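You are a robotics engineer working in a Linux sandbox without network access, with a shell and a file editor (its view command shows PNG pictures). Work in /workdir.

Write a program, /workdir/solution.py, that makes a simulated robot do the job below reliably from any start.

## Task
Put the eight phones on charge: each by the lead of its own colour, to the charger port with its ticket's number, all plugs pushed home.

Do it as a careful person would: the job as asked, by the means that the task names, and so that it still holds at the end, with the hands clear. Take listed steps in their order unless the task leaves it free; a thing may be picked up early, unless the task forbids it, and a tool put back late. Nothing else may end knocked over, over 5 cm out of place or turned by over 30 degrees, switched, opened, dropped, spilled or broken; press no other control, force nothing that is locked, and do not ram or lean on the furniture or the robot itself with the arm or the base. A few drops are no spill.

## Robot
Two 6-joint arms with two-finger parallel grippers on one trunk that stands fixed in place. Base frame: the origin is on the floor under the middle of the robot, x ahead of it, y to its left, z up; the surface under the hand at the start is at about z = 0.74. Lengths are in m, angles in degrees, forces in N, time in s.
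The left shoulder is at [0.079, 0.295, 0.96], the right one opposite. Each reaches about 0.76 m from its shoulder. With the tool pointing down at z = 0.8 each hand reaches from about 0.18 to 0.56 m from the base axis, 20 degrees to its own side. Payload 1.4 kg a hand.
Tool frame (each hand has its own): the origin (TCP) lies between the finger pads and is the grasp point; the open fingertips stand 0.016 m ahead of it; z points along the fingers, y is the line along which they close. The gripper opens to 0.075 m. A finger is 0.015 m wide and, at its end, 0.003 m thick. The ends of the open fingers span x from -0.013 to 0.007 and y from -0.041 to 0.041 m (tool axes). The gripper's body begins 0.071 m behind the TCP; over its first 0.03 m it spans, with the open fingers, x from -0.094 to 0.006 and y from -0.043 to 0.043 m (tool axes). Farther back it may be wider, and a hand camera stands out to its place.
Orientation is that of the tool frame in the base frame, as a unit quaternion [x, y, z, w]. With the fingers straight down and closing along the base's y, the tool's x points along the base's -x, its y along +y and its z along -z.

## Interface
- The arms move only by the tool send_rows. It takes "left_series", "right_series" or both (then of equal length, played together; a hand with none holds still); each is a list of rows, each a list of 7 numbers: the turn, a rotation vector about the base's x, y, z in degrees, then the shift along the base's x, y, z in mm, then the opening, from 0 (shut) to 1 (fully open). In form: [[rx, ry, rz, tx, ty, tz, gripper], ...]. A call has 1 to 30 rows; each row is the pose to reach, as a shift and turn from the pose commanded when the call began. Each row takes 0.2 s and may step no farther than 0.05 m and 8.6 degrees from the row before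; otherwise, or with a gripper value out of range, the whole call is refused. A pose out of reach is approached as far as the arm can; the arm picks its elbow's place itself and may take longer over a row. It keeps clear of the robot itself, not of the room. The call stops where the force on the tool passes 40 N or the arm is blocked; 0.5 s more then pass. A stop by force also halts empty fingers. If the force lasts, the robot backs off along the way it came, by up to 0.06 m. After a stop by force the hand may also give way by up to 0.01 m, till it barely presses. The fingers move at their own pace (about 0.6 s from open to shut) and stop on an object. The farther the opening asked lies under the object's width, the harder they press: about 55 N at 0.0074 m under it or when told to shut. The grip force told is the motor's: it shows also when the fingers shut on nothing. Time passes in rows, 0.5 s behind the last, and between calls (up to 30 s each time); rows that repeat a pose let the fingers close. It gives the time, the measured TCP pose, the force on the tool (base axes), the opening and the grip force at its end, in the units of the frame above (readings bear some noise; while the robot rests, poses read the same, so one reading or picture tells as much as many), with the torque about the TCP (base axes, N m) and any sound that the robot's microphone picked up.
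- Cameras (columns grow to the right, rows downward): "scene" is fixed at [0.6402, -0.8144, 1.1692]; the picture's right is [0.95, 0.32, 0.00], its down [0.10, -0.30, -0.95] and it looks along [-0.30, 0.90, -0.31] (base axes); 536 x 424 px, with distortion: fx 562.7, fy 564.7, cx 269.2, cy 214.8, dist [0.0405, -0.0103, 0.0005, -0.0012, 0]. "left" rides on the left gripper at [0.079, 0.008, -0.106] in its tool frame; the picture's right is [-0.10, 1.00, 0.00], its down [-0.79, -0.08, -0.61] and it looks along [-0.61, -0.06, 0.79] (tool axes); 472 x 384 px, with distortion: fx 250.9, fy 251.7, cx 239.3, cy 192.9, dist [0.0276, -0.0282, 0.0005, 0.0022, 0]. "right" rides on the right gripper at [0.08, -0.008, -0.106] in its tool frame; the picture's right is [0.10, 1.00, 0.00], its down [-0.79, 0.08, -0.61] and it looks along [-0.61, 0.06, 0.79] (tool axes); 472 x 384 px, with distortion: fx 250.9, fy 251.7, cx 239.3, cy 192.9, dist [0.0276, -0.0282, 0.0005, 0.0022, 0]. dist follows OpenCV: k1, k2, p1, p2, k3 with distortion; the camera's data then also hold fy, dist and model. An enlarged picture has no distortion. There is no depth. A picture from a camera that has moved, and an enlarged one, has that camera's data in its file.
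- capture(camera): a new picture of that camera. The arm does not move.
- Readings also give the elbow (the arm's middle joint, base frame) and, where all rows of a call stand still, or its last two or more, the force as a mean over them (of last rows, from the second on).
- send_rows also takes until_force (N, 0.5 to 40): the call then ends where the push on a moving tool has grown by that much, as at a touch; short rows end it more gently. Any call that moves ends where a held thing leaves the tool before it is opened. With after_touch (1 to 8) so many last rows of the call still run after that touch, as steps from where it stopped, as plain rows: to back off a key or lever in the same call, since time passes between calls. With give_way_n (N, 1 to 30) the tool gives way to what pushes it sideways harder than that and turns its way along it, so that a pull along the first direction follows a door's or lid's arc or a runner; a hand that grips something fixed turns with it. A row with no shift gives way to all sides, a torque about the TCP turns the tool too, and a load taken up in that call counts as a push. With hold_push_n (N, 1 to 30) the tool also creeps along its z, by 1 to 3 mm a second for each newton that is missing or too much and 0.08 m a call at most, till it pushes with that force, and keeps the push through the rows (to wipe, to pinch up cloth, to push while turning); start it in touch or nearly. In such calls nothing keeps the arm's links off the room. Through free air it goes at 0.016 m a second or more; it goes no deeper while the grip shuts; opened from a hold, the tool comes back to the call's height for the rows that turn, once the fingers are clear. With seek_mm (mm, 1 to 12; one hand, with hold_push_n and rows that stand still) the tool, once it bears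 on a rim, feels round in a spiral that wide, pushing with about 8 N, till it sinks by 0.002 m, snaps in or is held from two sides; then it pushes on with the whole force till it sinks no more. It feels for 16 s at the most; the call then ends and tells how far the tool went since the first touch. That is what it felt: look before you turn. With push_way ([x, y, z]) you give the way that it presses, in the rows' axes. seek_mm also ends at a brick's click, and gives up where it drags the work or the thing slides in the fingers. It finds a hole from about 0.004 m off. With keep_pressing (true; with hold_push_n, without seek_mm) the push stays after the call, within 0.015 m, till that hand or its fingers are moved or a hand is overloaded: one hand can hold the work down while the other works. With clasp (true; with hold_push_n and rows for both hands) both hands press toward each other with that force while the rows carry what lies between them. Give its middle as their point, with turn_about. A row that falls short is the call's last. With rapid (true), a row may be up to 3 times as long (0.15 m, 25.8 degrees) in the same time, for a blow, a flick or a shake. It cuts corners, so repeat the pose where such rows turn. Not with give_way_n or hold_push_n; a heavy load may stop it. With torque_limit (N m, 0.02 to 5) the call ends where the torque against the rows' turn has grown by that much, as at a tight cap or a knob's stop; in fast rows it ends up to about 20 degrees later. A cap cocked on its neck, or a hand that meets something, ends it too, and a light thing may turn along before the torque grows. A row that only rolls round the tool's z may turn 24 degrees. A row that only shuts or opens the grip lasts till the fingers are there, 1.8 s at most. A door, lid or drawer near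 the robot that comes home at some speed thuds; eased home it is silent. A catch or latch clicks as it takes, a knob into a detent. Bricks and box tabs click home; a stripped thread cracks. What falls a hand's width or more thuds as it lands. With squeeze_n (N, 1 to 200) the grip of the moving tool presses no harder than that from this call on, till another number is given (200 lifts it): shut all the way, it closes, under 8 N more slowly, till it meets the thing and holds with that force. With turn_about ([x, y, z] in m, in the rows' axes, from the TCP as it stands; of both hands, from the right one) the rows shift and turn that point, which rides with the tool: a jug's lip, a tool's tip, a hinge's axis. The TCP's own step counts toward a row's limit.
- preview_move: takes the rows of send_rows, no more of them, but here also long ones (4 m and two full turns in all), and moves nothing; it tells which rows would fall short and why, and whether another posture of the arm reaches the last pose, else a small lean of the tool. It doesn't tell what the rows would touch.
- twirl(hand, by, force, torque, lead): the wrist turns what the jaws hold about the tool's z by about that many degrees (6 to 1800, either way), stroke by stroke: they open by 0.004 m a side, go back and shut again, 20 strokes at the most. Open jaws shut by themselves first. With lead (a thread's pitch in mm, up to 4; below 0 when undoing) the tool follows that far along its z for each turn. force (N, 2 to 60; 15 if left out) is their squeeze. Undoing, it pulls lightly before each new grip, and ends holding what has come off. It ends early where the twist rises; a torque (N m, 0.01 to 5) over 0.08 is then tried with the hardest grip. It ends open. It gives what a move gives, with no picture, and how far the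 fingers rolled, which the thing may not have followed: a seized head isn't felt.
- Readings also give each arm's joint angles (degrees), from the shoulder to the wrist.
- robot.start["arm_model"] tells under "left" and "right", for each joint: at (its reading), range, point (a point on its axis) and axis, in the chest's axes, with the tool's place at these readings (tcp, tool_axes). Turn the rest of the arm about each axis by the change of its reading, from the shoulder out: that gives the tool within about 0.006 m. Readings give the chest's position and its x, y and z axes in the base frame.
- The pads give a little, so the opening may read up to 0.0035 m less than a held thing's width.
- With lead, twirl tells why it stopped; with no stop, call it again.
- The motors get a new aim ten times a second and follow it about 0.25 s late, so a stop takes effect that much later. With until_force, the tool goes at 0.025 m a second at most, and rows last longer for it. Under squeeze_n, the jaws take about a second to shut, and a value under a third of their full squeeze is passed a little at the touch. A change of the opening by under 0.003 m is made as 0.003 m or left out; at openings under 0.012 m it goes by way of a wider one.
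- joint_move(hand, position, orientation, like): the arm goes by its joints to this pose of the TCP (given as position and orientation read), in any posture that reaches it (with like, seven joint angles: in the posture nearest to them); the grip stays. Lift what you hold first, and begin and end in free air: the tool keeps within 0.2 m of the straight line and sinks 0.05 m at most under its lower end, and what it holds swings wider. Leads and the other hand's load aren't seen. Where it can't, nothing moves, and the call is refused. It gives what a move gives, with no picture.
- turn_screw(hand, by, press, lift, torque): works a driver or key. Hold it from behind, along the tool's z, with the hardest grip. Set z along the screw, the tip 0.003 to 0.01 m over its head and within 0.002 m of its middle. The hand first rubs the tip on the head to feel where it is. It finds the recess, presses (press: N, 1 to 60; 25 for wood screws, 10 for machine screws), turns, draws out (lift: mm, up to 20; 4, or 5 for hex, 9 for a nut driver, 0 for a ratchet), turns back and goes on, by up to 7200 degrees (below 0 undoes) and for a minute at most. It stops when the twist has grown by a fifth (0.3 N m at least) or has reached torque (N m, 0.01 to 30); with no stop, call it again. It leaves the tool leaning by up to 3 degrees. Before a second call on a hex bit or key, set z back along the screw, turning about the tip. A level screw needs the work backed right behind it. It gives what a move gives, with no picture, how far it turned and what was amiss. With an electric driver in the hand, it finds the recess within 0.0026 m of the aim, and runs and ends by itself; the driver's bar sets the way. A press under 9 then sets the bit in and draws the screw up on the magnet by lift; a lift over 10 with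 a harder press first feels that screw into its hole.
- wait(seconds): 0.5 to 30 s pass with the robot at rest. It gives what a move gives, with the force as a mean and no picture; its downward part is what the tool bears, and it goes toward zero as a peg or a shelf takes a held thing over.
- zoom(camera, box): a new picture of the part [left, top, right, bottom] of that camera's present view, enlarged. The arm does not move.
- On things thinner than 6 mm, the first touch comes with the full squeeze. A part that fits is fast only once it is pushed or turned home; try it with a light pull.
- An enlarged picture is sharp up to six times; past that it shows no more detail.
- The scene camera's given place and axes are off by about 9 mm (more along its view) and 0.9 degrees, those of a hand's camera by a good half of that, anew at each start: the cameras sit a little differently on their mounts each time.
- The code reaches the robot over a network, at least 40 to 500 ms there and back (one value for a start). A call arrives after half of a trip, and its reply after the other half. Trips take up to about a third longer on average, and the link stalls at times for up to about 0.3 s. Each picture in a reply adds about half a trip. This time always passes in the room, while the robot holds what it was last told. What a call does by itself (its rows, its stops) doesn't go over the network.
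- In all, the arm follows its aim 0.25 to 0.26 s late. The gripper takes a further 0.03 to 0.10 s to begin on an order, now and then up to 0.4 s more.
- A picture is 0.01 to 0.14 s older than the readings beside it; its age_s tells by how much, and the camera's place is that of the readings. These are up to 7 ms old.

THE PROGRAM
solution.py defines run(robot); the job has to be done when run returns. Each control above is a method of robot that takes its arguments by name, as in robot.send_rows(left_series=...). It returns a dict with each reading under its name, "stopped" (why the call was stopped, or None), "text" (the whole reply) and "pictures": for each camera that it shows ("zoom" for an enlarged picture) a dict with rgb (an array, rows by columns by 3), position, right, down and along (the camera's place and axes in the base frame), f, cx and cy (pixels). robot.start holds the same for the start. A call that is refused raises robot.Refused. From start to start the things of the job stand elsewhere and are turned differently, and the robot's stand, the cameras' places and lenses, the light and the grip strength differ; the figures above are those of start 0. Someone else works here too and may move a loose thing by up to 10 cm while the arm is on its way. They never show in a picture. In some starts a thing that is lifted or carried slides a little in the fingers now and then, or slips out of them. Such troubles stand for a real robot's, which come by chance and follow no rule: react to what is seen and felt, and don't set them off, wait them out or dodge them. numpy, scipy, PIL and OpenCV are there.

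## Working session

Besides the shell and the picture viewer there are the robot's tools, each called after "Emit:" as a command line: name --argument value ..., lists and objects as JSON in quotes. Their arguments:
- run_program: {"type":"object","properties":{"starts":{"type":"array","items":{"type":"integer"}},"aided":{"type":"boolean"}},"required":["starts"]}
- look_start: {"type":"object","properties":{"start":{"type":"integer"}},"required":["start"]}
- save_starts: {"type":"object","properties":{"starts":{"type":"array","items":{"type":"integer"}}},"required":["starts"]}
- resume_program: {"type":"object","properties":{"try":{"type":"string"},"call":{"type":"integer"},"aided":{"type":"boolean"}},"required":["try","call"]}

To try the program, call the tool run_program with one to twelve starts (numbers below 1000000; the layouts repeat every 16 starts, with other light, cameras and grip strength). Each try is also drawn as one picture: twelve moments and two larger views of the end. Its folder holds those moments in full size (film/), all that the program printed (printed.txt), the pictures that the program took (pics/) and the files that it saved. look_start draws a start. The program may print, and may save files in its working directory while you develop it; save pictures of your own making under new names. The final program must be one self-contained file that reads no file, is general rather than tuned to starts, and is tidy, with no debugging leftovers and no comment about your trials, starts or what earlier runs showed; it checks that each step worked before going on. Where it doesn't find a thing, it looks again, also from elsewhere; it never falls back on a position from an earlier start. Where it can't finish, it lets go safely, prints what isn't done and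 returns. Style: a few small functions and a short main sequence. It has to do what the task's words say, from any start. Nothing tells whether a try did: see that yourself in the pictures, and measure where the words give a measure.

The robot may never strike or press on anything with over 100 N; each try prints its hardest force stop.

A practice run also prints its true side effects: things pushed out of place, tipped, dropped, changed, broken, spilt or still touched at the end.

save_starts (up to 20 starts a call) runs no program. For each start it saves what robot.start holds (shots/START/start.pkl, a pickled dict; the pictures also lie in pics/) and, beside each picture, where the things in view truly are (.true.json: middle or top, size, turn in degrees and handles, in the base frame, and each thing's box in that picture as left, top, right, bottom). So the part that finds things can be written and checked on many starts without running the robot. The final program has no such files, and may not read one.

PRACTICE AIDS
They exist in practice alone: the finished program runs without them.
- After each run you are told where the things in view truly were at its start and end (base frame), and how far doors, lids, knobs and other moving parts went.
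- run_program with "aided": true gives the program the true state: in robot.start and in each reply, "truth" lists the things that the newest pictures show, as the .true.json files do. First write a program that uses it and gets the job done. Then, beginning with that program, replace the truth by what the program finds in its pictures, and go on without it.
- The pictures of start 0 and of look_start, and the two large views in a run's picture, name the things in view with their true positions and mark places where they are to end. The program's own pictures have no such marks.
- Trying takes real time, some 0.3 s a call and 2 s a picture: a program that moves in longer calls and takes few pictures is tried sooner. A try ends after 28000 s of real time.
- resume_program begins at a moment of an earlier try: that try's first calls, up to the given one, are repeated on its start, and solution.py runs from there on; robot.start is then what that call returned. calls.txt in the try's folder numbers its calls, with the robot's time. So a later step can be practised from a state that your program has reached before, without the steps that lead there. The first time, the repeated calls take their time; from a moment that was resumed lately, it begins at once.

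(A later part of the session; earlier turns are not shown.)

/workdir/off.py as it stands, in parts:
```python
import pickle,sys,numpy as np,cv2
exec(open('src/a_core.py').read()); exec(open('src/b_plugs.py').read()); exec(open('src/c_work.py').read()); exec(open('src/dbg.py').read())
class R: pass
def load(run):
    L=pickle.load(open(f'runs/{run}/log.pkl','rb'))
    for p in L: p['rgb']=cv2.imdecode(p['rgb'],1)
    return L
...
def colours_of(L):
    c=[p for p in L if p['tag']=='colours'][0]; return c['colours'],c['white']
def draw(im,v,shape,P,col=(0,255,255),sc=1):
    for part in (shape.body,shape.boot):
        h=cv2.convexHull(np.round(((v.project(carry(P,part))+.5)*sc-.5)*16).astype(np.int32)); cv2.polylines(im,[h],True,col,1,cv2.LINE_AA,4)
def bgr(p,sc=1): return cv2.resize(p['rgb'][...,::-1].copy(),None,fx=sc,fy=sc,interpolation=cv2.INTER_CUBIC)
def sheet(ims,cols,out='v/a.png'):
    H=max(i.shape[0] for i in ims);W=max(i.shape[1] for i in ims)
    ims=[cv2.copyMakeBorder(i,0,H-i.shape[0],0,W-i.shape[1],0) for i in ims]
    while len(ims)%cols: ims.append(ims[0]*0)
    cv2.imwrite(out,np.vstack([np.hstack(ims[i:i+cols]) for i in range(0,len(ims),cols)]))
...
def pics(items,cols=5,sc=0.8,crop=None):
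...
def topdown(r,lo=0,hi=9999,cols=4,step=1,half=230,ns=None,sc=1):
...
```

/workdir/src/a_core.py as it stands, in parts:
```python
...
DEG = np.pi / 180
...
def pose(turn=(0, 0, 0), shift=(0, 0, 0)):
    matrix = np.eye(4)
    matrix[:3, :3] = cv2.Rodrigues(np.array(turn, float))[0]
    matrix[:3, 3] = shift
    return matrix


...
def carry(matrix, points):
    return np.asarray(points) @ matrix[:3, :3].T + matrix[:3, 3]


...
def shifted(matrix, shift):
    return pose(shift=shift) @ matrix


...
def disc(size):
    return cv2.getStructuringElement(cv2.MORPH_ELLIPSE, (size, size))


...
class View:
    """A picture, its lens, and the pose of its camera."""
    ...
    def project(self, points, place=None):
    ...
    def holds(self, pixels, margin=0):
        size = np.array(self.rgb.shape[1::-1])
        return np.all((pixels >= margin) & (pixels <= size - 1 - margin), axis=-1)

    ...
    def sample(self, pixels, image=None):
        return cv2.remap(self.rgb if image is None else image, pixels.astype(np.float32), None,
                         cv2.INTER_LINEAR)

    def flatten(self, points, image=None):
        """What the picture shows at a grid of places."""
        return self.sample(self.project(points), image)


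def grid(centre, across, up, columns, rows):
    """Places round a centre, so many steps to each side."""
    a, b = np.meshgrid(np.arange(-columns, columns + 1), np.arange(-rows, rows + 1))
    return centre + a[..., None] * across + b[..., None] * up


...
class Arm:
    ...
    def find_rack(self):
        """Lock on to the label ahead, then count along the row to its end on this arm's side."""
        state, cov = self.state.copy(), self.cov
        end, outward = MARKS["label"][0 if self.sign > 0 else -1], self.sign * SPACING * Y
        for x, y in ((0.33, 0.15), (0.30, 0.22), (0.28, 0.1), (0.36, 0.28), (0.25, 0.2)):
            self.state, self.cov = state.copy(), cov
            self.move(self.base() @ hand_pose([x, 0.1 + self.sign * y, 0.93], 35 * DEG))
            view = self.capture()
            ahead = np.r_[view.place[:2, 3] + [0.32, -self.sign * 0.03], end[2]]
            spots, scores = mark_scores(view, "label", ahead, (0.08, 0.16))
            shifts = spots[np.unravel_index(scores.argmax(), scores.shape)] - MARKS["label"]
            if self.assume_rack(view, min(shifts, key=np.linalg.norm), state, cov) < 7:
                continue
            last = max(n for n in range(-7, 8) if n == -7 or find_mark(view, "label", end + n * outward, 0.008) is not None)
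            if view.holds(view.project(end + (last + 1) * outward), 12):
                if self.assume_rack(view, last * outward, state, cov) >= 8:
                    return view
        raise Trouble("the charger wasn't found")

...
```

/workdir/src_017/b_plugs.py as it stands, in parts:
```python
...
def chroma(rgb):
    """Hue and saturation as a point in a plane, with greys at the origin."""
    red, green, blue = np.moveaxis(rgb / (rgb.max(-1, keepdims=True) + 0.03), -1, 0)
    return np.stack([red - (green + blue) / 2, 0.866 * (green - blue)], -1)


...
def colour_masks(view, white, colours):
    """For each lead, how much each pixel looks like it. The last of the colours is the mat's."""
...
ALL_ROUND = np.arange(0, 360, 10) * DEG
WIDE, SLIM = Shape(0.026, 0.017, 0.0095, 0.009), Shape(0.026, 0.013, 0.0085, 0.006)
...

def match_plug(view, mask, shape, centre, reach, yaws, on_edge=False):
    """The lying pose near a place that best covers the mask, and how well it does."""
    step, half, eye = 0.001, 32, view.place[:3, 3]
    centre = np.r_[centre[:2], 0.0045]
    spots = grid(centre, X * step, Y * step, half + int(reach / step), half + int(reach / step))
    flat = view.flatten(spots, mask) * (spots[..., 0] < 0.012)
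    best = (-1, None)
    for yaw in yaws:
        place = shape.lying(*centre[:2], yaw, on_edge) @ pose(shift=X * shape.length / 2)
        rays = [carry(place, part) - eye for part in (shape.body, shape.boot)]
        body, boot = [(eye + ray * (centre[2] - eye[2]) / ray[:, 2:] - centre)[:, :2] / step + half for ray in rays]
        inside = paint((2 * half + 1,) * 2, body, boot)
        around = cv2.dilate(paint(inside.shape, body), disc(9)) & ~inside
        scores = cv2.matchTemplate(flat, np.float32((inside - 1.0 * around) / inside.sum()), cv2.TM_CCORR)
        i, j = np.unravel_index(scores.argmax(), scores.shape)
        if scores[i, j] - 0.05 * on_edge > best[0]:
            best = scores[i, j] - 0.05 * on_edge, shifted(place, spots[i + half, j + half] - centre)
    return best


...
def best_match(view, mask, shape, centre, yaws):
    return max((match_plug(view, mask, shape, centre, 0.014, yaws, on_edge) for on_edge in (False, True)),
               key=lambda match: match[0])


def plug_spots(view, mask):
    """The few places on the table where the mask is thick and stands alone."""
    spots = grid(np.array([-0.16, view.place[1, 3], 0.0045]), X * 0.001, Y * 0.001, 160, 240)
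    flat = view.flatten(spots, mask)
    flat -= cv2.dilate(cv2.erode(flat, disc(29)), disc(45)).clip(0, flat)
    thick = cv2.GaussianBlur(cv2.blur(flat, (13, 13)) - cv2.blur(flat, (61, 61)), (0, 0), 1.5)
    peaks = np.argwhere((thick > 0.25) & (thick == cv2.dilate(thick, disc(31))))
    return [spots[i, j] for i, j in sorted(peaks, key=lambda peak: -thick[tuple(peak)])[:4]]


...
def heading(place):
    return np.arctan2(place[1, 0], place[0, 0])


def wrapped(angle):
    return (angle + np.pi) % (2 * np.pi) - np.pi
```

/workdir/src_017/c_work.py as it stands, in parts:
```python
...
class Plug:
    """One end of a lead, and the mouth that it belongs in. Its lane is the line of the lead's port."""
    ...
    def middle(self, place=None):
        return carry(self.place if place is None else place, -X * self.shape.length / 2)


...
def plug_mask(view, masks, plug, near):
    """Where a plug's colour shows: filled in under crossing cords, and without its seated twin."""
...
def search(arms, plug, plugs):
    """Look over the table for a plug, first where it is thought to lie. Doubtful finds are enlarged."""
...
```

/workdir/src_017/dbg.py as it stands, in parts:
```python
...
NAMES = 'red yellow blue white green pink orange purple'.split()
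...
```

```bash
cd /workdir && cat lay.py; python3 summ.py 017_start39 | cut -c1-260 | head -70
```

```text
import json,glob,numpy as np,cv2
COL=dict(red=(0,0,220),yellow=(0,210,230),blue=(230,90,0),white=(255,255,255),green=(0,150,0),pink=(190,140,255),orange=(0,130,255),purple=(170,40,130))
def things(s):
    T={}
    for c in ('scene','left','right'):
        d=json.load(open(f'shots/{s}/pics/000_{c}.true.json'))
        for t in d['things']: T[t['name']]=t
    return T
if __name__=='__main__':
  ims=[]
  for s in range(16):
    T=things(s); im=np.full((220,470,3),(100,120,100),np.uint8)
    def px(p): return (int((0.62-p[1])*500*0.98),int((0.58-p[0])*500))
    cv2.line(im,px((0.25,1)),px((0.25,-1)),(0,0,0),1); cv2.line(im,px((0.6,0)),px((0.1,0)),(60,60,60),1)
    for c,col in COL.items():
        L=T.get(c+' charging lead')
        for k,w in (('wide',7),('slim',4)):
            t=T.get(f'{c} {k} plug')
            if not t: continue
            y=np.radians(t['yaw']+90); d=np.array([np.cos(y),np.sin(y)]); p=np.array(t['centre'][:2])
            cv2.line(im,px(p-d*0.14),px(p),col,1,cv2.LINE_AA); cv2.line(im,px(p-d*0.01),px(p+d*0.013),col,w)
    cv2.putText(im,str(s),(3,15),0,.5,(0,255,255)); ims.append(cv2.copyMakeBorder(im,1,1,1,1,0))
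  cv2.imwrite('v/a.png',np.vstack([np.hstack(ims[i:i+4]) for i in range(0,16,4)]))
## 017_start39
[41] bluS>bluW S.87 H1.0 L.96 w11.7 PUT(-98,274,-27,r0)
 bluW [82] redS>redW S.83 H1.0 L1.0 w11.7 PUT(-57,182,9,r0)
[96] redS>redW S.85 H1.0 L1.0 w11.7 PUT(-57,193,15,r0)
[110] redS>redW S.83 H.88 L1.0 w11.7 PUT(-57,193,14,r0)
[124] redS>redW S.83 H1.0 L.99 w11.7 PUT(-97,203,13,r0)
[138] redW S.76 C1.0 H.97 L.91 dn[1.4,-0.2,3.7] w15.6 h.98 h.82 P17!
 pinW [196] purS>purW S.86 H1.0 L1.0 w11.7 PUT(-107,-27,75,r0)
 purW oraW purS oraS (bluS>redS:1.0) [329] yelW:0.6 S.89 <BACK bluS True> H1.0 L1.0 w11.7 PUT(-47,237,-15,r0)
 (bluS>redS:1.0) [346] yelW:0.6 S.89 <BACK bluS True> H1.0 L1.0 w11.7 PUT(-48,225,-24,r0)
 (bluS>redS:1.0) [362] yelW:0.6 S.88 <BACK bluS True> H1.0 L1.0 w11.7 PUT(-49,224,-29,r0)
[378] redS S.86 G30/0/0.042 H1.0 L1.0 w1.0 PUT(-47,192,8,r0)
 redS:0.3 (yelW:0.6) [422] whiW:1.6 S.71 C.77^-4 H.73 L.78~2 dn[-1.4,1.2,3.7] w15.6 h.73 h.81 P26[9.2,-3.5,1.7] h.72 PUT(-129,-156,-30,r0) <it sits badly in the fingers>
[463] whiW:1.9 S.82 C1.0
 yelW:0.6 yelS [525] greW S.74 C.91 H.71 L.91~19 w15.6 h.88 h.9 P20!
[556] bluS S.67 C.83~7
[556] greS>bluS:1.0 S.89 H1.0 L.85 w11.7 PUT(-111,113,95,r0)
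[574] bluS S.67 C.82~5 H.58 L.89 w11.7 h.69 h.89 P20!
[605] whiW:1.9 S.8 C.87 G10/0/0.018 H.9 L.83 w15.8 PUT(-110,-117,90,r0)
[621] whiW:2.2 S.79 C.62 G10/0/0.018 H.93 L.9 w16.2 PUT(-80,-117,90,r0)
[636] whiW:2.5 S.72 C.75 H.74 L.71 w15.6 h.58 h.53 P26[0.0,-4.8,1.4] h.53 P26[-0.8,-5.1,3.2] h.57 P26[-0.3,-6.0,3.8] PUT(-77,-117,15,r0)
[707] whiW:2.8 S.76 C.81 G0/0/0.018 H.91 L.81 w16.0 PUT(-60,-77,90,r0)
[722] whiW:3.1 S.71 C.76 G10/0/0.018 H1.0 L.77 w16.0 PUT(-60,-87,90,r0)
[737] whiW:3.4 S.75 C.55 S.73 C.39 S.66 C.73 G10/0/0.018 H.94 L.77 w15.8 PUT(-60,-97,90,r0)
[760] whiW:3.7 S.75 C.62 G10/0/0.018 H.94 L.71 w16.2 PUT(-60,-97,90,r0)
[775] pinS>greS:4.0 S.85 H1.0 L.99 w11.7 PUT(-54,81,60,r0) <[791] ['heard: pop, pop']>
INSPECT 0.5 0.1 0.5 0.2 0.3 0.5 <greW MISSING 0.23 d-0.5 y-0.4> <pinW MISSING 0.22 d-0.8 y0.4> 0.7 0.7 0.8 0.6
[815] pinW S.81 H.84 L.71~28 dn[0.9,1.0,2.6] w11.7 PUT(-56,132,70,r0)
 pinW:1.9 (pinS>greW:1.1) [859] greW S.71 C.23 <it wasn't found>
[878] greW:0.4 S.47 C.19~13 <it wasn't found>
[894] greW:0.7 <it wasn't found>
[910] greW:1.0 <it wasn't found>
[926] greW:1.3 <it wasn't found>
[942] greW:1.6 <it wasn't found>
[958] greW:1.9 <it wasn't found>
[974] greW:2.2 <it wasn't found>
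[990] greW:2.5 <it wasn't found>
[1006] greW:2.8 <it wasn't found>
[1022] greW:3.1 <it wasn't found>
[1038] greW:3.4 <it wasn't found>
[1054] greW:3.7 <it wasn't found>
[1070] greW:4.0 <it wasn't found>
[1086] whiW>pinS:4.0 S.73 C.79 G10/0/0.018 H.91 L.94 w16.0 PUT(-110,-97,90,r0)
 pinS:3.0 [1131] whiW:2.5 S.74 C.68 H.82 L.84 w16.0 h.62 h.68 P26[1.3,-2.2,1.4] h.41 PUT(-47,-150,0,r0) <it sits badly in the fingers>
[1168] whiW:2.8 S.75 C.78~8^5 H.81 L.78 w16.0 PUT(-47,-137,15,r0)
[1183] whiW:3.1 S.77 C.78~6^4 H.82 L.79 w15.8 PUT(-47,-137,13,r0)
[1198] whiW:3.4 S.73 C.17 S.72 C.67 H.66 L.69 w15.6 h.67 h.55 P26[1.1,-5.2,3.1] h.7 P22!
[1248] greS>whiS:4.0 S.63 C.1~17 S.45 C.14~10 S.42 C.11~17 S.87
[1248] greW:4.3 S.81 C.98 H.74 L.72 w11.7 PUT(-67,93,75,r0)
[1272] greW:4.6 S.76 C.17 S.67 C.18~10 S.8 C.8 H.63 L.5~12^5 w11.7 PUT(-58,93,83,r0)
[1294] greS>whiS:5.5 S.66 C.49~10 S.45 C.21~11 S.42 C.36 S.88
[1294] whiS:3.0 S.85 G0/0/0.018 H.81~5^7 L.78 dn[-0.6,-0.8,2.8] w13.9 PUT(-84,-167,-141,r0)
[1317] whiS:3.3 S.86 C.82 G0/0/0.018 H.3~16 <it has moved>
[1327] whiS:3.6 S.86 C.79 G0/0/0.018 H.33~22 <it has moved>
[1337] whiS:3.9 S.85 C.82 G0/0/0.018 H.32~21 <it has moved>
[1347] whiS:4.2 S.85 C.82 G0/0/0.018 H.32~19 <it has moved>
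[1357] whiS:4.5 S.86 C.81 G0/0/0.018 H.33~22 <it has moved>
[1367] whiS:4.8 S.85 C.81 G0/0/0.018 H.41~9 L.37~15 dn[2.4,-0.5,4.5] w0.0
[1383] whiS:5.1 S.83 C.81 G0/0/0.018 H.32~21 <it has moved>
[1393] whiS:5.4 S.83 C.8 G0/0/0.018 H.65^5 L.38~21^-5 w13.9 PUT(-51,-101,45,r0) <out of reach>
[1409] whiS:5.7 S.82 C.79 G0/0/0.018 H.7^3 L.65~5^6 [1424]short [1425]short dn[-0.1,-2.8,4.9] w0.0
[1426] whiS:6.0 [1428]short S.76 C.82 H.64^6 L.91 w13.9 PUT(-67,-193,-15,r0)
[1443] whiS:6.3 S.8 C.7 G0/180/0.008 H.75^6 L.74 w7.3 PUT(-60,-203,-90,r1)
[1459] whiS:6.6 S.83 C.8 G0/180/0.008 H.75^4 L.76 w13.8 PUT(-60,-193,-90,r0)
[1474] whiS:6.9 S.86 C.9 G0/180/0.008 H.77^3 L.75 w12.1 PUT(-60,-193,-90,r0)
[1489] whiS:7.2 S.86 C.86 G0/180/0.008 H.65 L.74~2 w12.1 PUT(-60,-193,-90,r0)
[1505] whiS:7.5 S.88 C.9 G0/180/0.008 H.76 L.8 w12.1 PUT(-60,-193,-90,r0)
INSPECT 0.5 0.1 0.5 0.2 0.2 0.3 0.2 0.5 -1.1 0.7 0.7 0.8 0.7
```

```bash
cd /workdir && python3 -c "
from off import *
topdown('017_start39',0,900,cols=3,step=1,half=230,sc=1)
" && python3 -c "
import cv2; print(cv2.imread('/workdir/v/a.png').shape)"
```

```text
(3094, 1383, 3)
```

```bash
cd /workdir && python3 -c "
from off import *
topdown('017_start39',0,620,cols=3,step=2,half=230,sc=1)
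"
```

```text
(no output)
```

View /workdir/v/a.png

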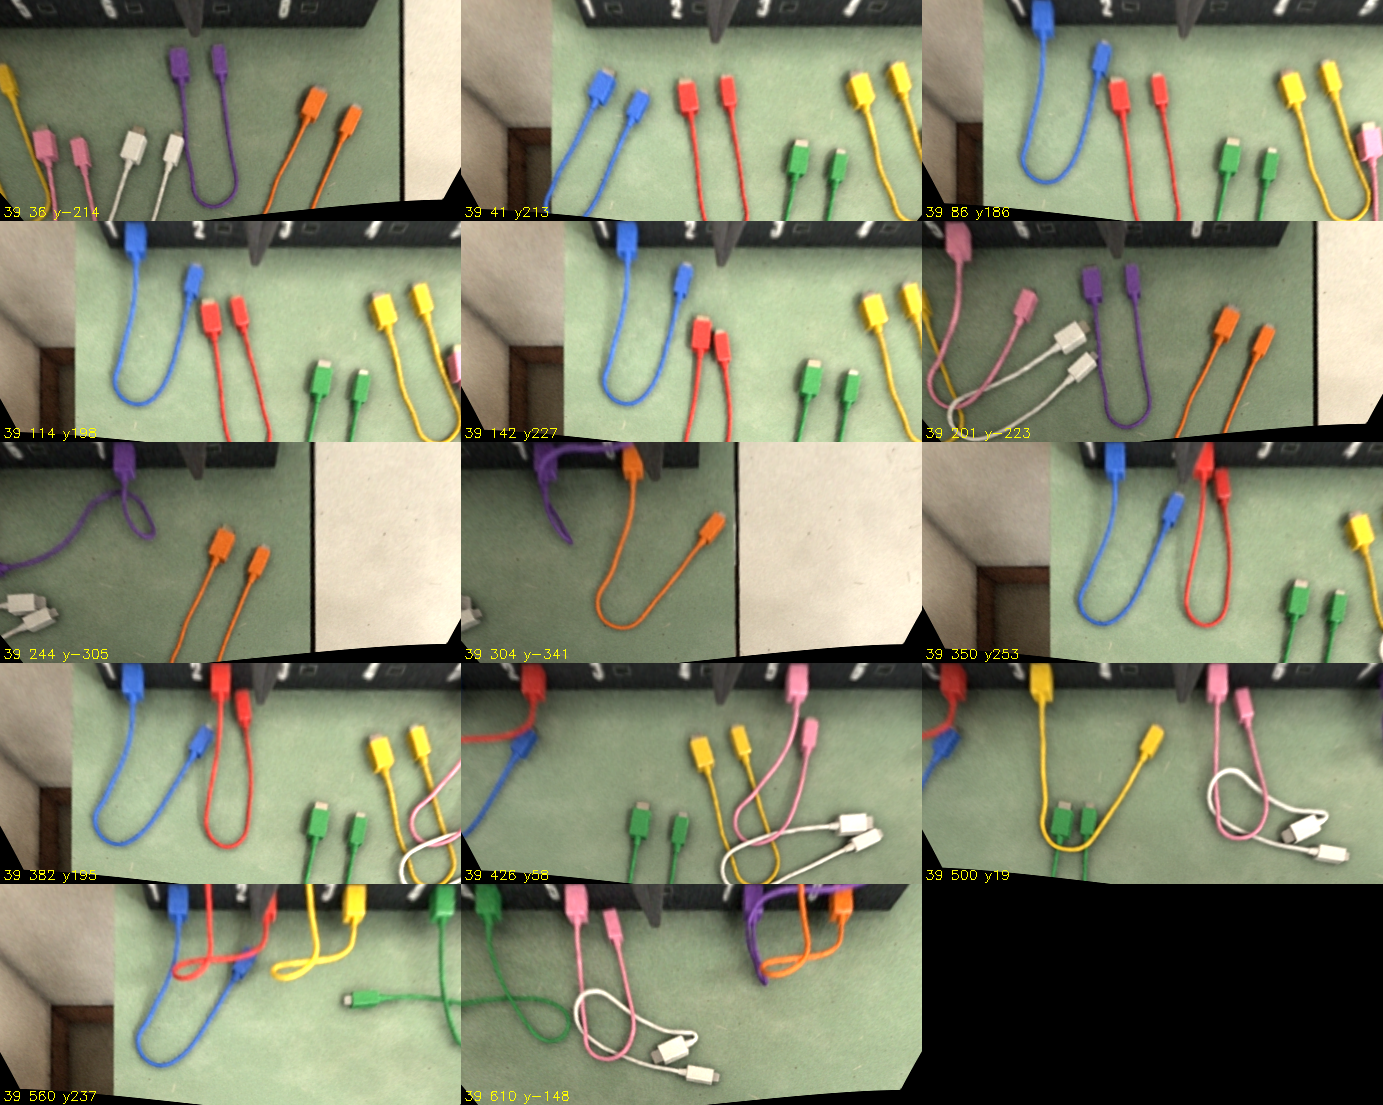

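```bash
cd /workdir && python3 - <<'EOF'
import re
def sub(path, old, new):
    s=open(path).read(); assert s.count(old)==1,(path,old,s.count(old)); open(path,'w').write(s.replace(old,new))
A,B,C='src/a_core.py','src/b_plugs.py','src/c_work.py'
sub(A,"state, cov) < 7:","state, cov) < 5:")
sub(A,"state, cov) >= 8:","state, cov) >= 6:")
sub(B,'''def match_plug(view, mask, shape, centre, reach, yaws, on_edge=False):
    """The lying pose near a place that best covers the mask, and how well it does."""
''','''def cord_behind(view, mask, shape, place):
    """How fully the mask holds a cord that leaves a plug's boot, straight or bent."""
    lengths, bends = np.meshgrid(np.arange(6, 29, 2) * 0.001, np.linspace(-70, 70, 20))
    arcs = np.stack([-np.sin(lengths * bends) / bends, (1 - np.cos(lengths * bends)) / bends, 0 * bends], -1)
    pixels = view.project(carry(pose(Z * heading(place), carry(place, -X * (shape.length + 0.01)) - Z * 0.001), arcs))
    return (view.sample(pixels, mask).sum(1) / np.maximum(view.holds(pixels).sum(1), 1)).max()


def match_plug(view, mask, shape, centre, reach, yaws, on_edge=False):
    """The lying pose near a place that best covers the mask, and how well it does."""
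''')
sub(B,'''        if scores[i, j] - 0.05 * on_edge > best[0]:
            best = scores[i, j] - 0.05 * on_edge, shifted(place, spots[i + half, j + half] - centre)
''','''        place = shifted(place, spots[i + half, j + half] - centre)
        score = scores[i, j] - 0.05 * on_edge - 0.15 * (1 - cord_behind(view, mask, shape, place))
        if score > best[0]:
            best = score, place
''')
sub(B,'''    spots = grid(np.array([-0.16, view.place[1, 3], 0.0045]), X * 0.001, Y * 0.001, 160, 240)
    flat = view.flatten(spots, mask)
    flat -= cv2.dilate(cv2.erode(flat, disc(29)), disc(45)).clip(0, flat)
''','''    spots = grid(np.array([-0.13, view.place[1, 3], 0.0045]), X * 0.001, Y * 0.001, 160, 240)
    flat = view.flatten(spots, mask) * (spots[..., 0] < 0.012)
    flat -= cv2.dilate(cv2.erode(flat, disc(45)), disc(61)).clip(0, flat)
''')
EOF
cat > t4.py <<'EOF'
# front/back regression: re-run best_match with ALL_ROUND on logged close pictures and compare with logged pose
from off import *
import time
for r in sys.argv[1:]:
    L=load(r); C,W=colours_of(L); out=[]; n=0; dsc=[]
    for p in L:
        if p['tag'] in ('check','hover') and p.get('box') and 'lead' in p and (p['lead']==3 or p['n']%5==0):
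            v=View(p,p['place']); masks=colour_masks(v,W[p['side']],C); sh=WIDE if p['wide'] else SLIM
            q=Plug(p['lead'],sh,np.zeros(3),0); q.twin=Plug(p['lead'],sh,np.zeros(3),0); q.place=p['plug']
            m=plug_mask(v,masks,q,q.middle()); sc,pl=best_match(v,m,sh,q.middle(),ALL_ROUND); n+=1
            d=abs(wrapped(heading(pl)-heading(p['plug'])))/DEG; dsc.append(cord_behind(v,m,sh,pl))
            if d>40: out.append(f"{p['n']}{NAMES[p['lead']][:3]}:{d:.0f}/{sc:.2f}")
    print(r,n,np.percentile(dsc,[5,25,50]).round(2),' '.join(out))
EOF
time python3 t4.py 017_start39 017_start33 017_start41 017_start32
```

```text
017_start39 70 [0.79 0.96 1.  ] 433whi:64/0.63 641whi:176/0.58 644whi:93/0.60 1255gre:150/0.04 1310whi:144/0.66 1327whi:134/0.62 1347whi:124/0.65 1357whi:124/0.71 1367whi:135/0.60 1377whi:172/0.61 1393whi:60/0.60 1403whi:171/0.56 1419whi:152/0.53 1436whi:177/0.70 1452whi:179/0.68 1467whi:171/0.75 1482whi:152/0.58 1497whi:172/0.57 1513whi:169/0.53
017_start33 18 [0.8  0.99 1.  ] 530gre:140/0.75 565gre:144/0.76 600gre:150/0.76 635gre:143/0.75 815gre:152/0.75 840gre:135/0.75
017_start41 36 [0.81 0.99 1.  ] 1071whi:171/0.36
017_start32 10 [0.51 0.98 1.  ] 
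real	0m24.381s
user	0m23.869s
sys	0m0.572s
```

```bash
cd /workdir && python3 -c "
from off import *
pics([('017_start39',[426,427,428,429,430,431,432,433,434,435,436,437,438,641,644]),('017_start33',[530,600]),('017_start41',[1071])],cols=5,sc=0.7)
"
```

```text
(no output)
```

View /workdir/v/a.png

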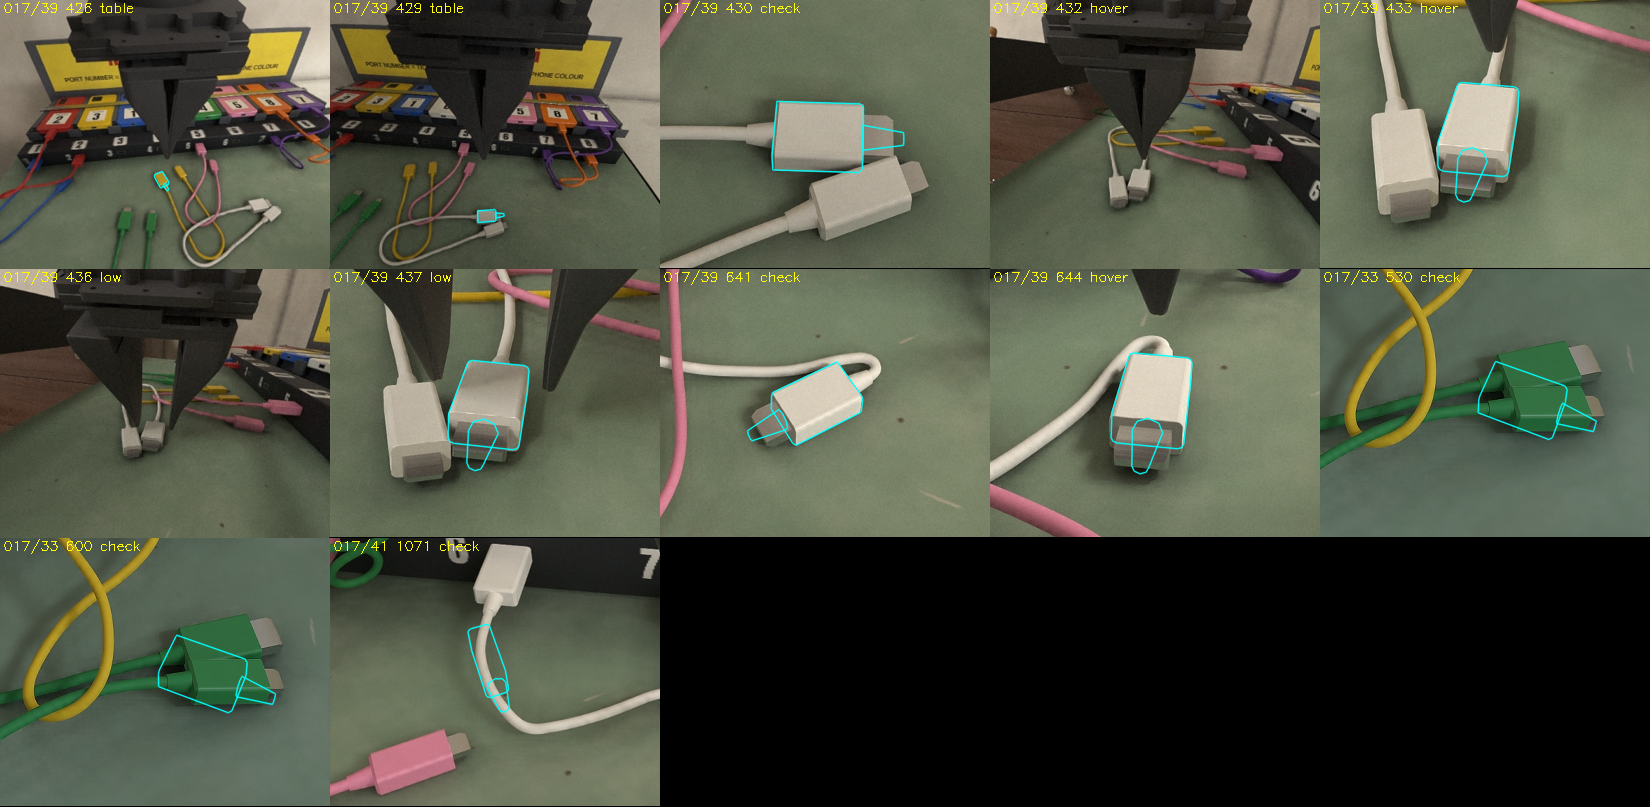

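```bash
cd /workdir && cat > ed.py <<'EOF'
def sub(path, old, new):
    s=open(path).read(); assert s.count(old)==1,(path,old,s.count(old)); open(path,'w').write(s.replace(old,new))
def fn(path, name, new, cls=False):
    """replace a top-level function by new text"""
    import re
    s=open(path).read(); m=re.search(r'^(def|class) '+name+r'\b.*?(?=^\n\n\S|\Z)',s,re.S|re.M); assert m,name
    open(path,'w').write(s[:m.start()]+new.strip('\n')+'\n'+s[m.end():])
A,B,C='src/a_core.py','src/b_plugs.py','src/c_work.py'
EOF
python3 - <<'EOF'
from ed import *
fn(B,'cord_behind','''
def cord_behind(view, mask, shape, place):
    """How clearly the mask holds a thin cord that leaves a plug's boot, straight or bent."""
    lengths, bends = np.meshgrid(np.arange(4, 29, 2) * 0.001, np.linspace(-70, 70, 20))
    normals = np.stack([np.sin(lengths * bends), np.cos(lengths * bends), 0 * bends], -1)
    boot = pose(Z * heading(place), carry(place, -X * (shape.length + 0.01)) - Z * 0.001)
    arcs = [carry(boot, (Y - normals) / bends[..., None] + normals * aside) for aside in (0, -0.005, 0.005)]
    cord, left, right = [view.flatten(arc, mask) for arc in arcs]
    seen = view.holds(view.project(arcs[0])).sum(1)
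    return ((cord * (1 - (left + right) / 2)).sum(1) / np.maximum(seen, 3)).max()
''')
EOF
time python3 t4.py 017_start39 017_start33 017_start41 017_start32
```

```text
017_start39 70 [0.2  0.39 0.55] 430whi:174/0.53 433whi:174/0.55 468whi:175/0.64 611whi:174/0.63 626whi:178/0.54 644whi:93/0.49 742whi:177/0.48 745whi:177/0.52 765whi:176/0.50 768whi:173/0.59 1089whi:179/0.51 1136whi:171/0.62 1191whi:177/0.67 1207whi:179/0.62 1255gre:170/-0.00 1310whi:144/0.45 1347whi:124/0.55 1357whi:124/0.57 1367whi:125/0.53 1432whi:175/0.55 1436whi:177/0.67 1452whi:179/0.54 1467whi:179/0.60 1482whi:178/0.47 1497whi:172/0.51
017_start33 18 [0.7  0.73 0.75] 530gre:150/0.70 565gre:154/0.72 600gre:150/0.71 635gre:153/0.70 815gre:152/0.70 840gre:135/0.70
017_start41 36 [0.76 1.   1.  ] 
017_start32 10 [0.45 0.9  1.  ] 
real	0m23.981s
user	0m23.870s
sys	0m0.308s
```

```bash
cd /workdir && cat > t5.py <<'EOF'
from off import *
def item(r,n,cache={}):
    if r not in cache: cache.clear(); cache[r]=load(r)
    L=cache[r]; C,W=colours_of(L); p=[p for p in L if p['n']==n][0]
    v=View(p,p['place']); masks=colour_masks(v,W[p['side']],C); sh=WIDE if p['wide'] else SLIM
    q=Plug(p['lead'],sh,np.zeros(3),0); q.twin=Plug(p['lead'],sh,np.zeros(3),0); q.place=p['plug']
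    return p,v,masks,q,plug_mask(v,masks,q,q.middle())
if __name__=='__main__':
  ims=[]
  for r,n in [('017_start39',430),('017_start39',641),('017_start39',1436),('017_start39',1310),('017_start33',530)]:
    p,v,masks,q,m=item(r,n); sc,pl=best_match(v,m,q.shape,q.middle(),ALL_ROUND)
    im=bgr(p); draw(im,v,q.shape,pl); mi=cv2.cvtColor((m*255).astype(np.uint8),cv2.COLOR_GRAY2BGR); draw(mi,v,q.shape,pl,(0,0,255))
    ims+=[cv2.resize(i[::-1,::-1],None,fx=.7,fy=.7) for i in (im,mi)]; print(n,sc,cord_behind(v,m,q.shape,pl))
  sheet(ims,4)
EOF
python3 t5.py
```

```text
430 0.5303013075481762 0.5421117869290438
641 0.47689296098855827 0.24344389255230242
1436 0.674629271030426 0.7358512878417969
1310 0.4523039340972901 0.4894968668619792
530 0.6985143643159133 0.7383929766141452
```

View /workdir/v/a.png

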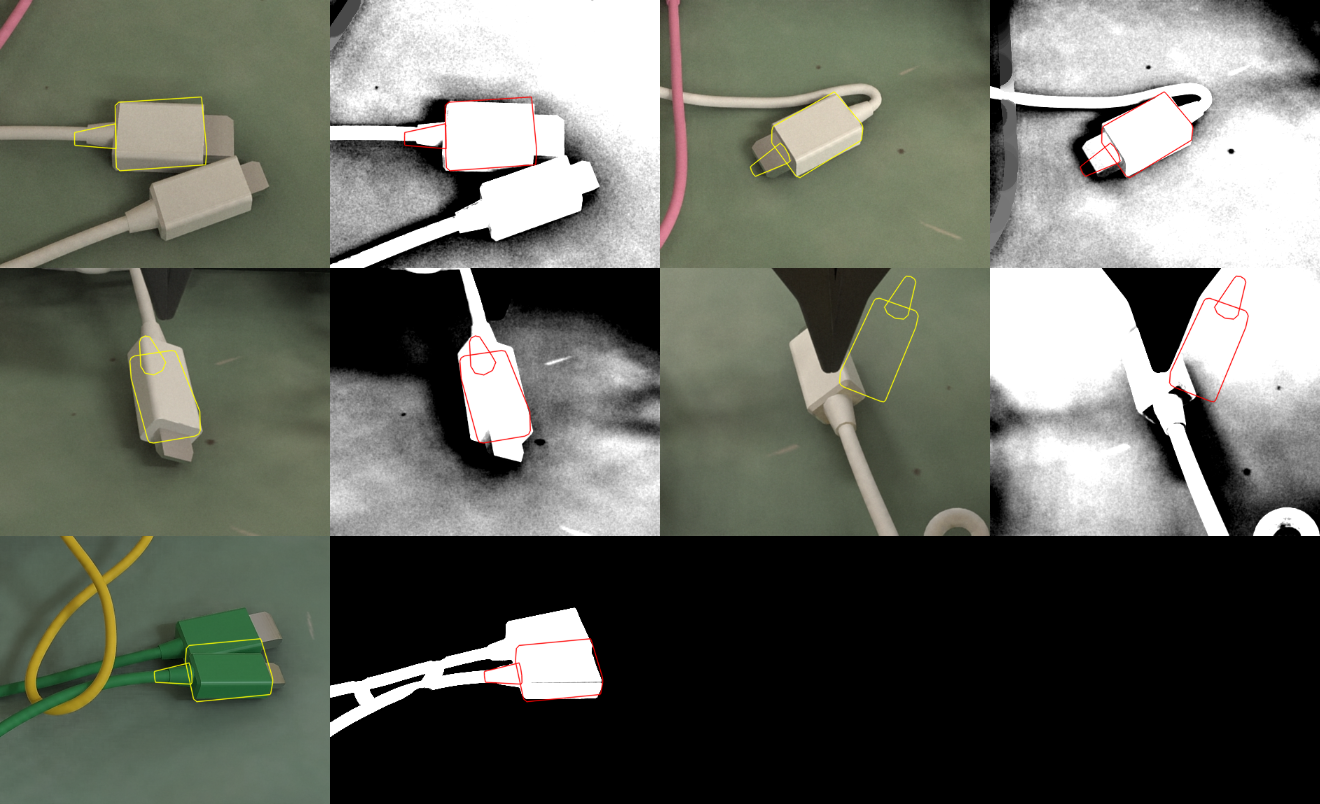

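```bash
cd /workdir && cat > t6.py <<'EOF'
from off import *
for r in sys.argv[1:]:
    L=load(r); C,W=colours_of(L); print(r,'white',chroma(C[3]).round(2),'mat',chroma(C[8]).round(2),'green',chroma(C[4]).round(2),'pink',chroma(C[5]).round(2),{k:v.round() for k,v in W.items()})
    for side in ('left','right'):
        for tag,z in (('table',0),('check',1),('hover',1),('shut',1),('far',1)):
            a=[]
            for p in L:
                if p['tag']==tag and p['side']==side and bool(p.get('box'))==z and (z or True):
                    v=View(p,p['place'])
                    px=v.rgb.reshape(-1,3) if z else v.flatten(grid(np.array([-0.1,v.place[1,3],0]),X*.002,Y*.002,30,40)).reshape(-1,3)
                    if tag in('shut','far'): px=v.rgb[:100].reshape(-1,3)
                    m=np.median(px,0); a.append(np.r_[chroma(m/W[side]),m[1]])
            if a: a=np.array(a); print('  ',side,tag,len(a),np.median(a,0).round(2),a.std(0).round(2),end=';')
        print()
EOF
python3 t6.py 017_start39 017_start33 017_start34 017_start40
```

```text
017_start39 white [0.02 0.04] mat [0.12 0.09] green [-0.27  0.39] pink [ 0.28 -0.11] {'left': array([162., 153., 142.], dtype=float32), 'right': array([173., 164., 149.], dtype=float32)}
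   left table 123 [-6.0000e-02  1.2000e-01  1.0112e+02] [0.01 0.01 5.27];   left check 18 [-6.0e-02  1.3e-01  8.9e+01] [ 0.06  0.04 17.33];   left hover 31 [-6.0e-02  9.0e-02  9.2e+01] [ 0.08  0.04 15.3 ];   left shut 9 [-3.0e-02  1.2e-01  7.5e+01] [ 0.13  0.05 10.64];   left far 9 [-7.0e-02  7.0e-02  8.4e+01] [ 0.12  0.08 23.93];
   right table 48 [-4.000e-02  1.100e-01  8.801e+01] [0.01 0.01 4.43];   right check 32 [-5.0e-02  1.0e-01  1.2e+02] [ 0.02  0.02 13.26];   right hover 27 [-5.0e-02  9.0e-02  1.1e+02] [1.000e-02 3.000e-02 1.071e+01];   right shut 9 [-6.0e-02  1.0e-01  9.9e+01] [ 0.02  0.07 10.28];   right far 14 [-7.00e-02  9.00e-02  9.85e+01] [2.000e-02 1.000e-01 2.671e+01];
017_start33 white [0.02 0.02] mat [-0.07  0.09] green [-0.26  0.38] pink [ 0.29 -0.1 ] {'left': array([163., 164., 162.], dtype=float32), 'right': array([179., 175., 178.], dtype=float32)}
   left table 110 [-7.0000e-02  1.1000e-01  1.0455e+02] [0.01 0.02 6.91];   left check 24 [-7.00e-02  1.30e-01  1.02e+02] [0.01 0.01 5.56];   left hover 16 [-7.00e-02  9.00e-02  9.15e+01] [ 0.03  0.03 12.05];   left shut 10 [-6.0e-02  1.1e-01  8.0e+01] [ 0.04  0.05 12.46];   left far 11 [-5.0e-02  3.0e-02  7.7e+01] [ 0.05  0.09 26.13];
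   right table 33 [-7.000e-02  9.000e-02  1.103e+02] [0.01 0.   7.16];   right check 4 [-4.000e-02  7.000e-02  1.425e+02] [0.02 0.02 7.15];   right hover 11 [-5.00e-02  8.00e-02  1.34e+02] [ 0.03  0.03 10.68];   right shut 6 [-5.000e-02  9.000e-02  1.205e+02] [0.05 0.04 9.71];   right far 6 [-6.e-02  3.e-02  9.e+01] [2.000e-02 6.000e-02 4.284e+01];
017_start34 white [0.03 0.03] mat [-0.05  0.08] green [-0.24  0.4 ] pink [ 0.29 -0.09] {'left': array([218., 203., 191.], dtype=float32), 'right': array([152., 147., 140.], dtype=float32)}
   left table 12 [-6.0000e-02  1.0000e-01  1.0571e+02] [0.01 0.02 4.46];   left check 2 [-5.00e-02  1.10e-01  9.55e+01] [0.01 0.01 0.5 ];   left hover 13 [-5.e-02  9.e-02  9.e+01] [ 0.05  0.05 16.05];   left shut 10 [-5.00e-02  1.10e-01  8.55e+01] [0.06 0.05 8.67];   left far 10 [-4.00e-02  4.00e-02  5.95e+01] [ 0.04  0.09 23.04];
   right table 20 [-6.000e-02  1.000e-01  8.913e+01] [0.01 0.01 5.46];   right check 4 [-6.000e-02  1.100e-01  1.225e+02] [0.   0.01 7.78];   right hover 15 [-5.00e-02  1.00e-01  1.11e+02] [ 0.03  0.03 12.68];   right shut 7 [-2.0e-02  1.1e-01  9.3e+01] [0.03 0.05 8.73];   right far 7 [-6.0e-02  9.0e-02  1.1e+02] [3.000e-02 7.000e-02 3.473e+01];
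017_start40 white [0.03 0.03] mat [-0.07  0.09] green [-0.28  0.38] pink [ 0.29 -0.1 ] {'left': array([177., 178., 174.], dtype=float32), 'right': array([170., 175., 177.], dtype=float32)}
   left table 13 [-7.0000e-02  1.0000e-01  1.0707e+02] [0.02 0.02 6.77];   left check 1 [-1.00e-01  1.10e-01  1.05e+02] [0. 0. 0.];   left hover 18 [-7.000e-02  8.000e-02  1.055e+02] [ 0.03  0.04 13.65];   left shut 10 [-5.00e-02  9.00e-02  8.05e+01] [ 0.18  0.06 11.04];   left far 11 [-5.0e-02  4.0e-02  5.3e+01] [ 0.06  0.09 23.24];
   right table 20 [-7.000e-02  9.000e-02  9.523e+01] [0.01 0.   6.25];   right check 2 [-0.000e+00  1.000e-01  1.265e+02] [0.06 0.   0.5 ];   right hover 9 [-6.00e-02  9.00e-02  1.13e+02] [0.01 0.01 8.68];   right shut 7 [-6.0e-02  9.0e-02  9.2e+01] [0.06 0.03 9.92];   right far 8 [-8.00e-02 -3.00e-02  4.55e+01] [2.000e-02 6.000e-02 3.445e+01];
```

```bash
cd /workdir && python3 -c "
from off import *
L=load('017_start39')
print([(p['n'],p['side'],p['tag'],bool(p.get('box'))) for p in L[:8]])
pics([('017_start39',[p['n'] for p in L[:8] if not p.get('box')])],cols=4,sc=0.8)
"
```

```text
[(3, 'left', '', False), (5, 'left', '', True), (6, 'left', '', False), (11, 'right', '', False), (13, 'right', '', True), (14, 'right', '', False), (19, 'left', '', False), (20, 'left', '', True)]
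```

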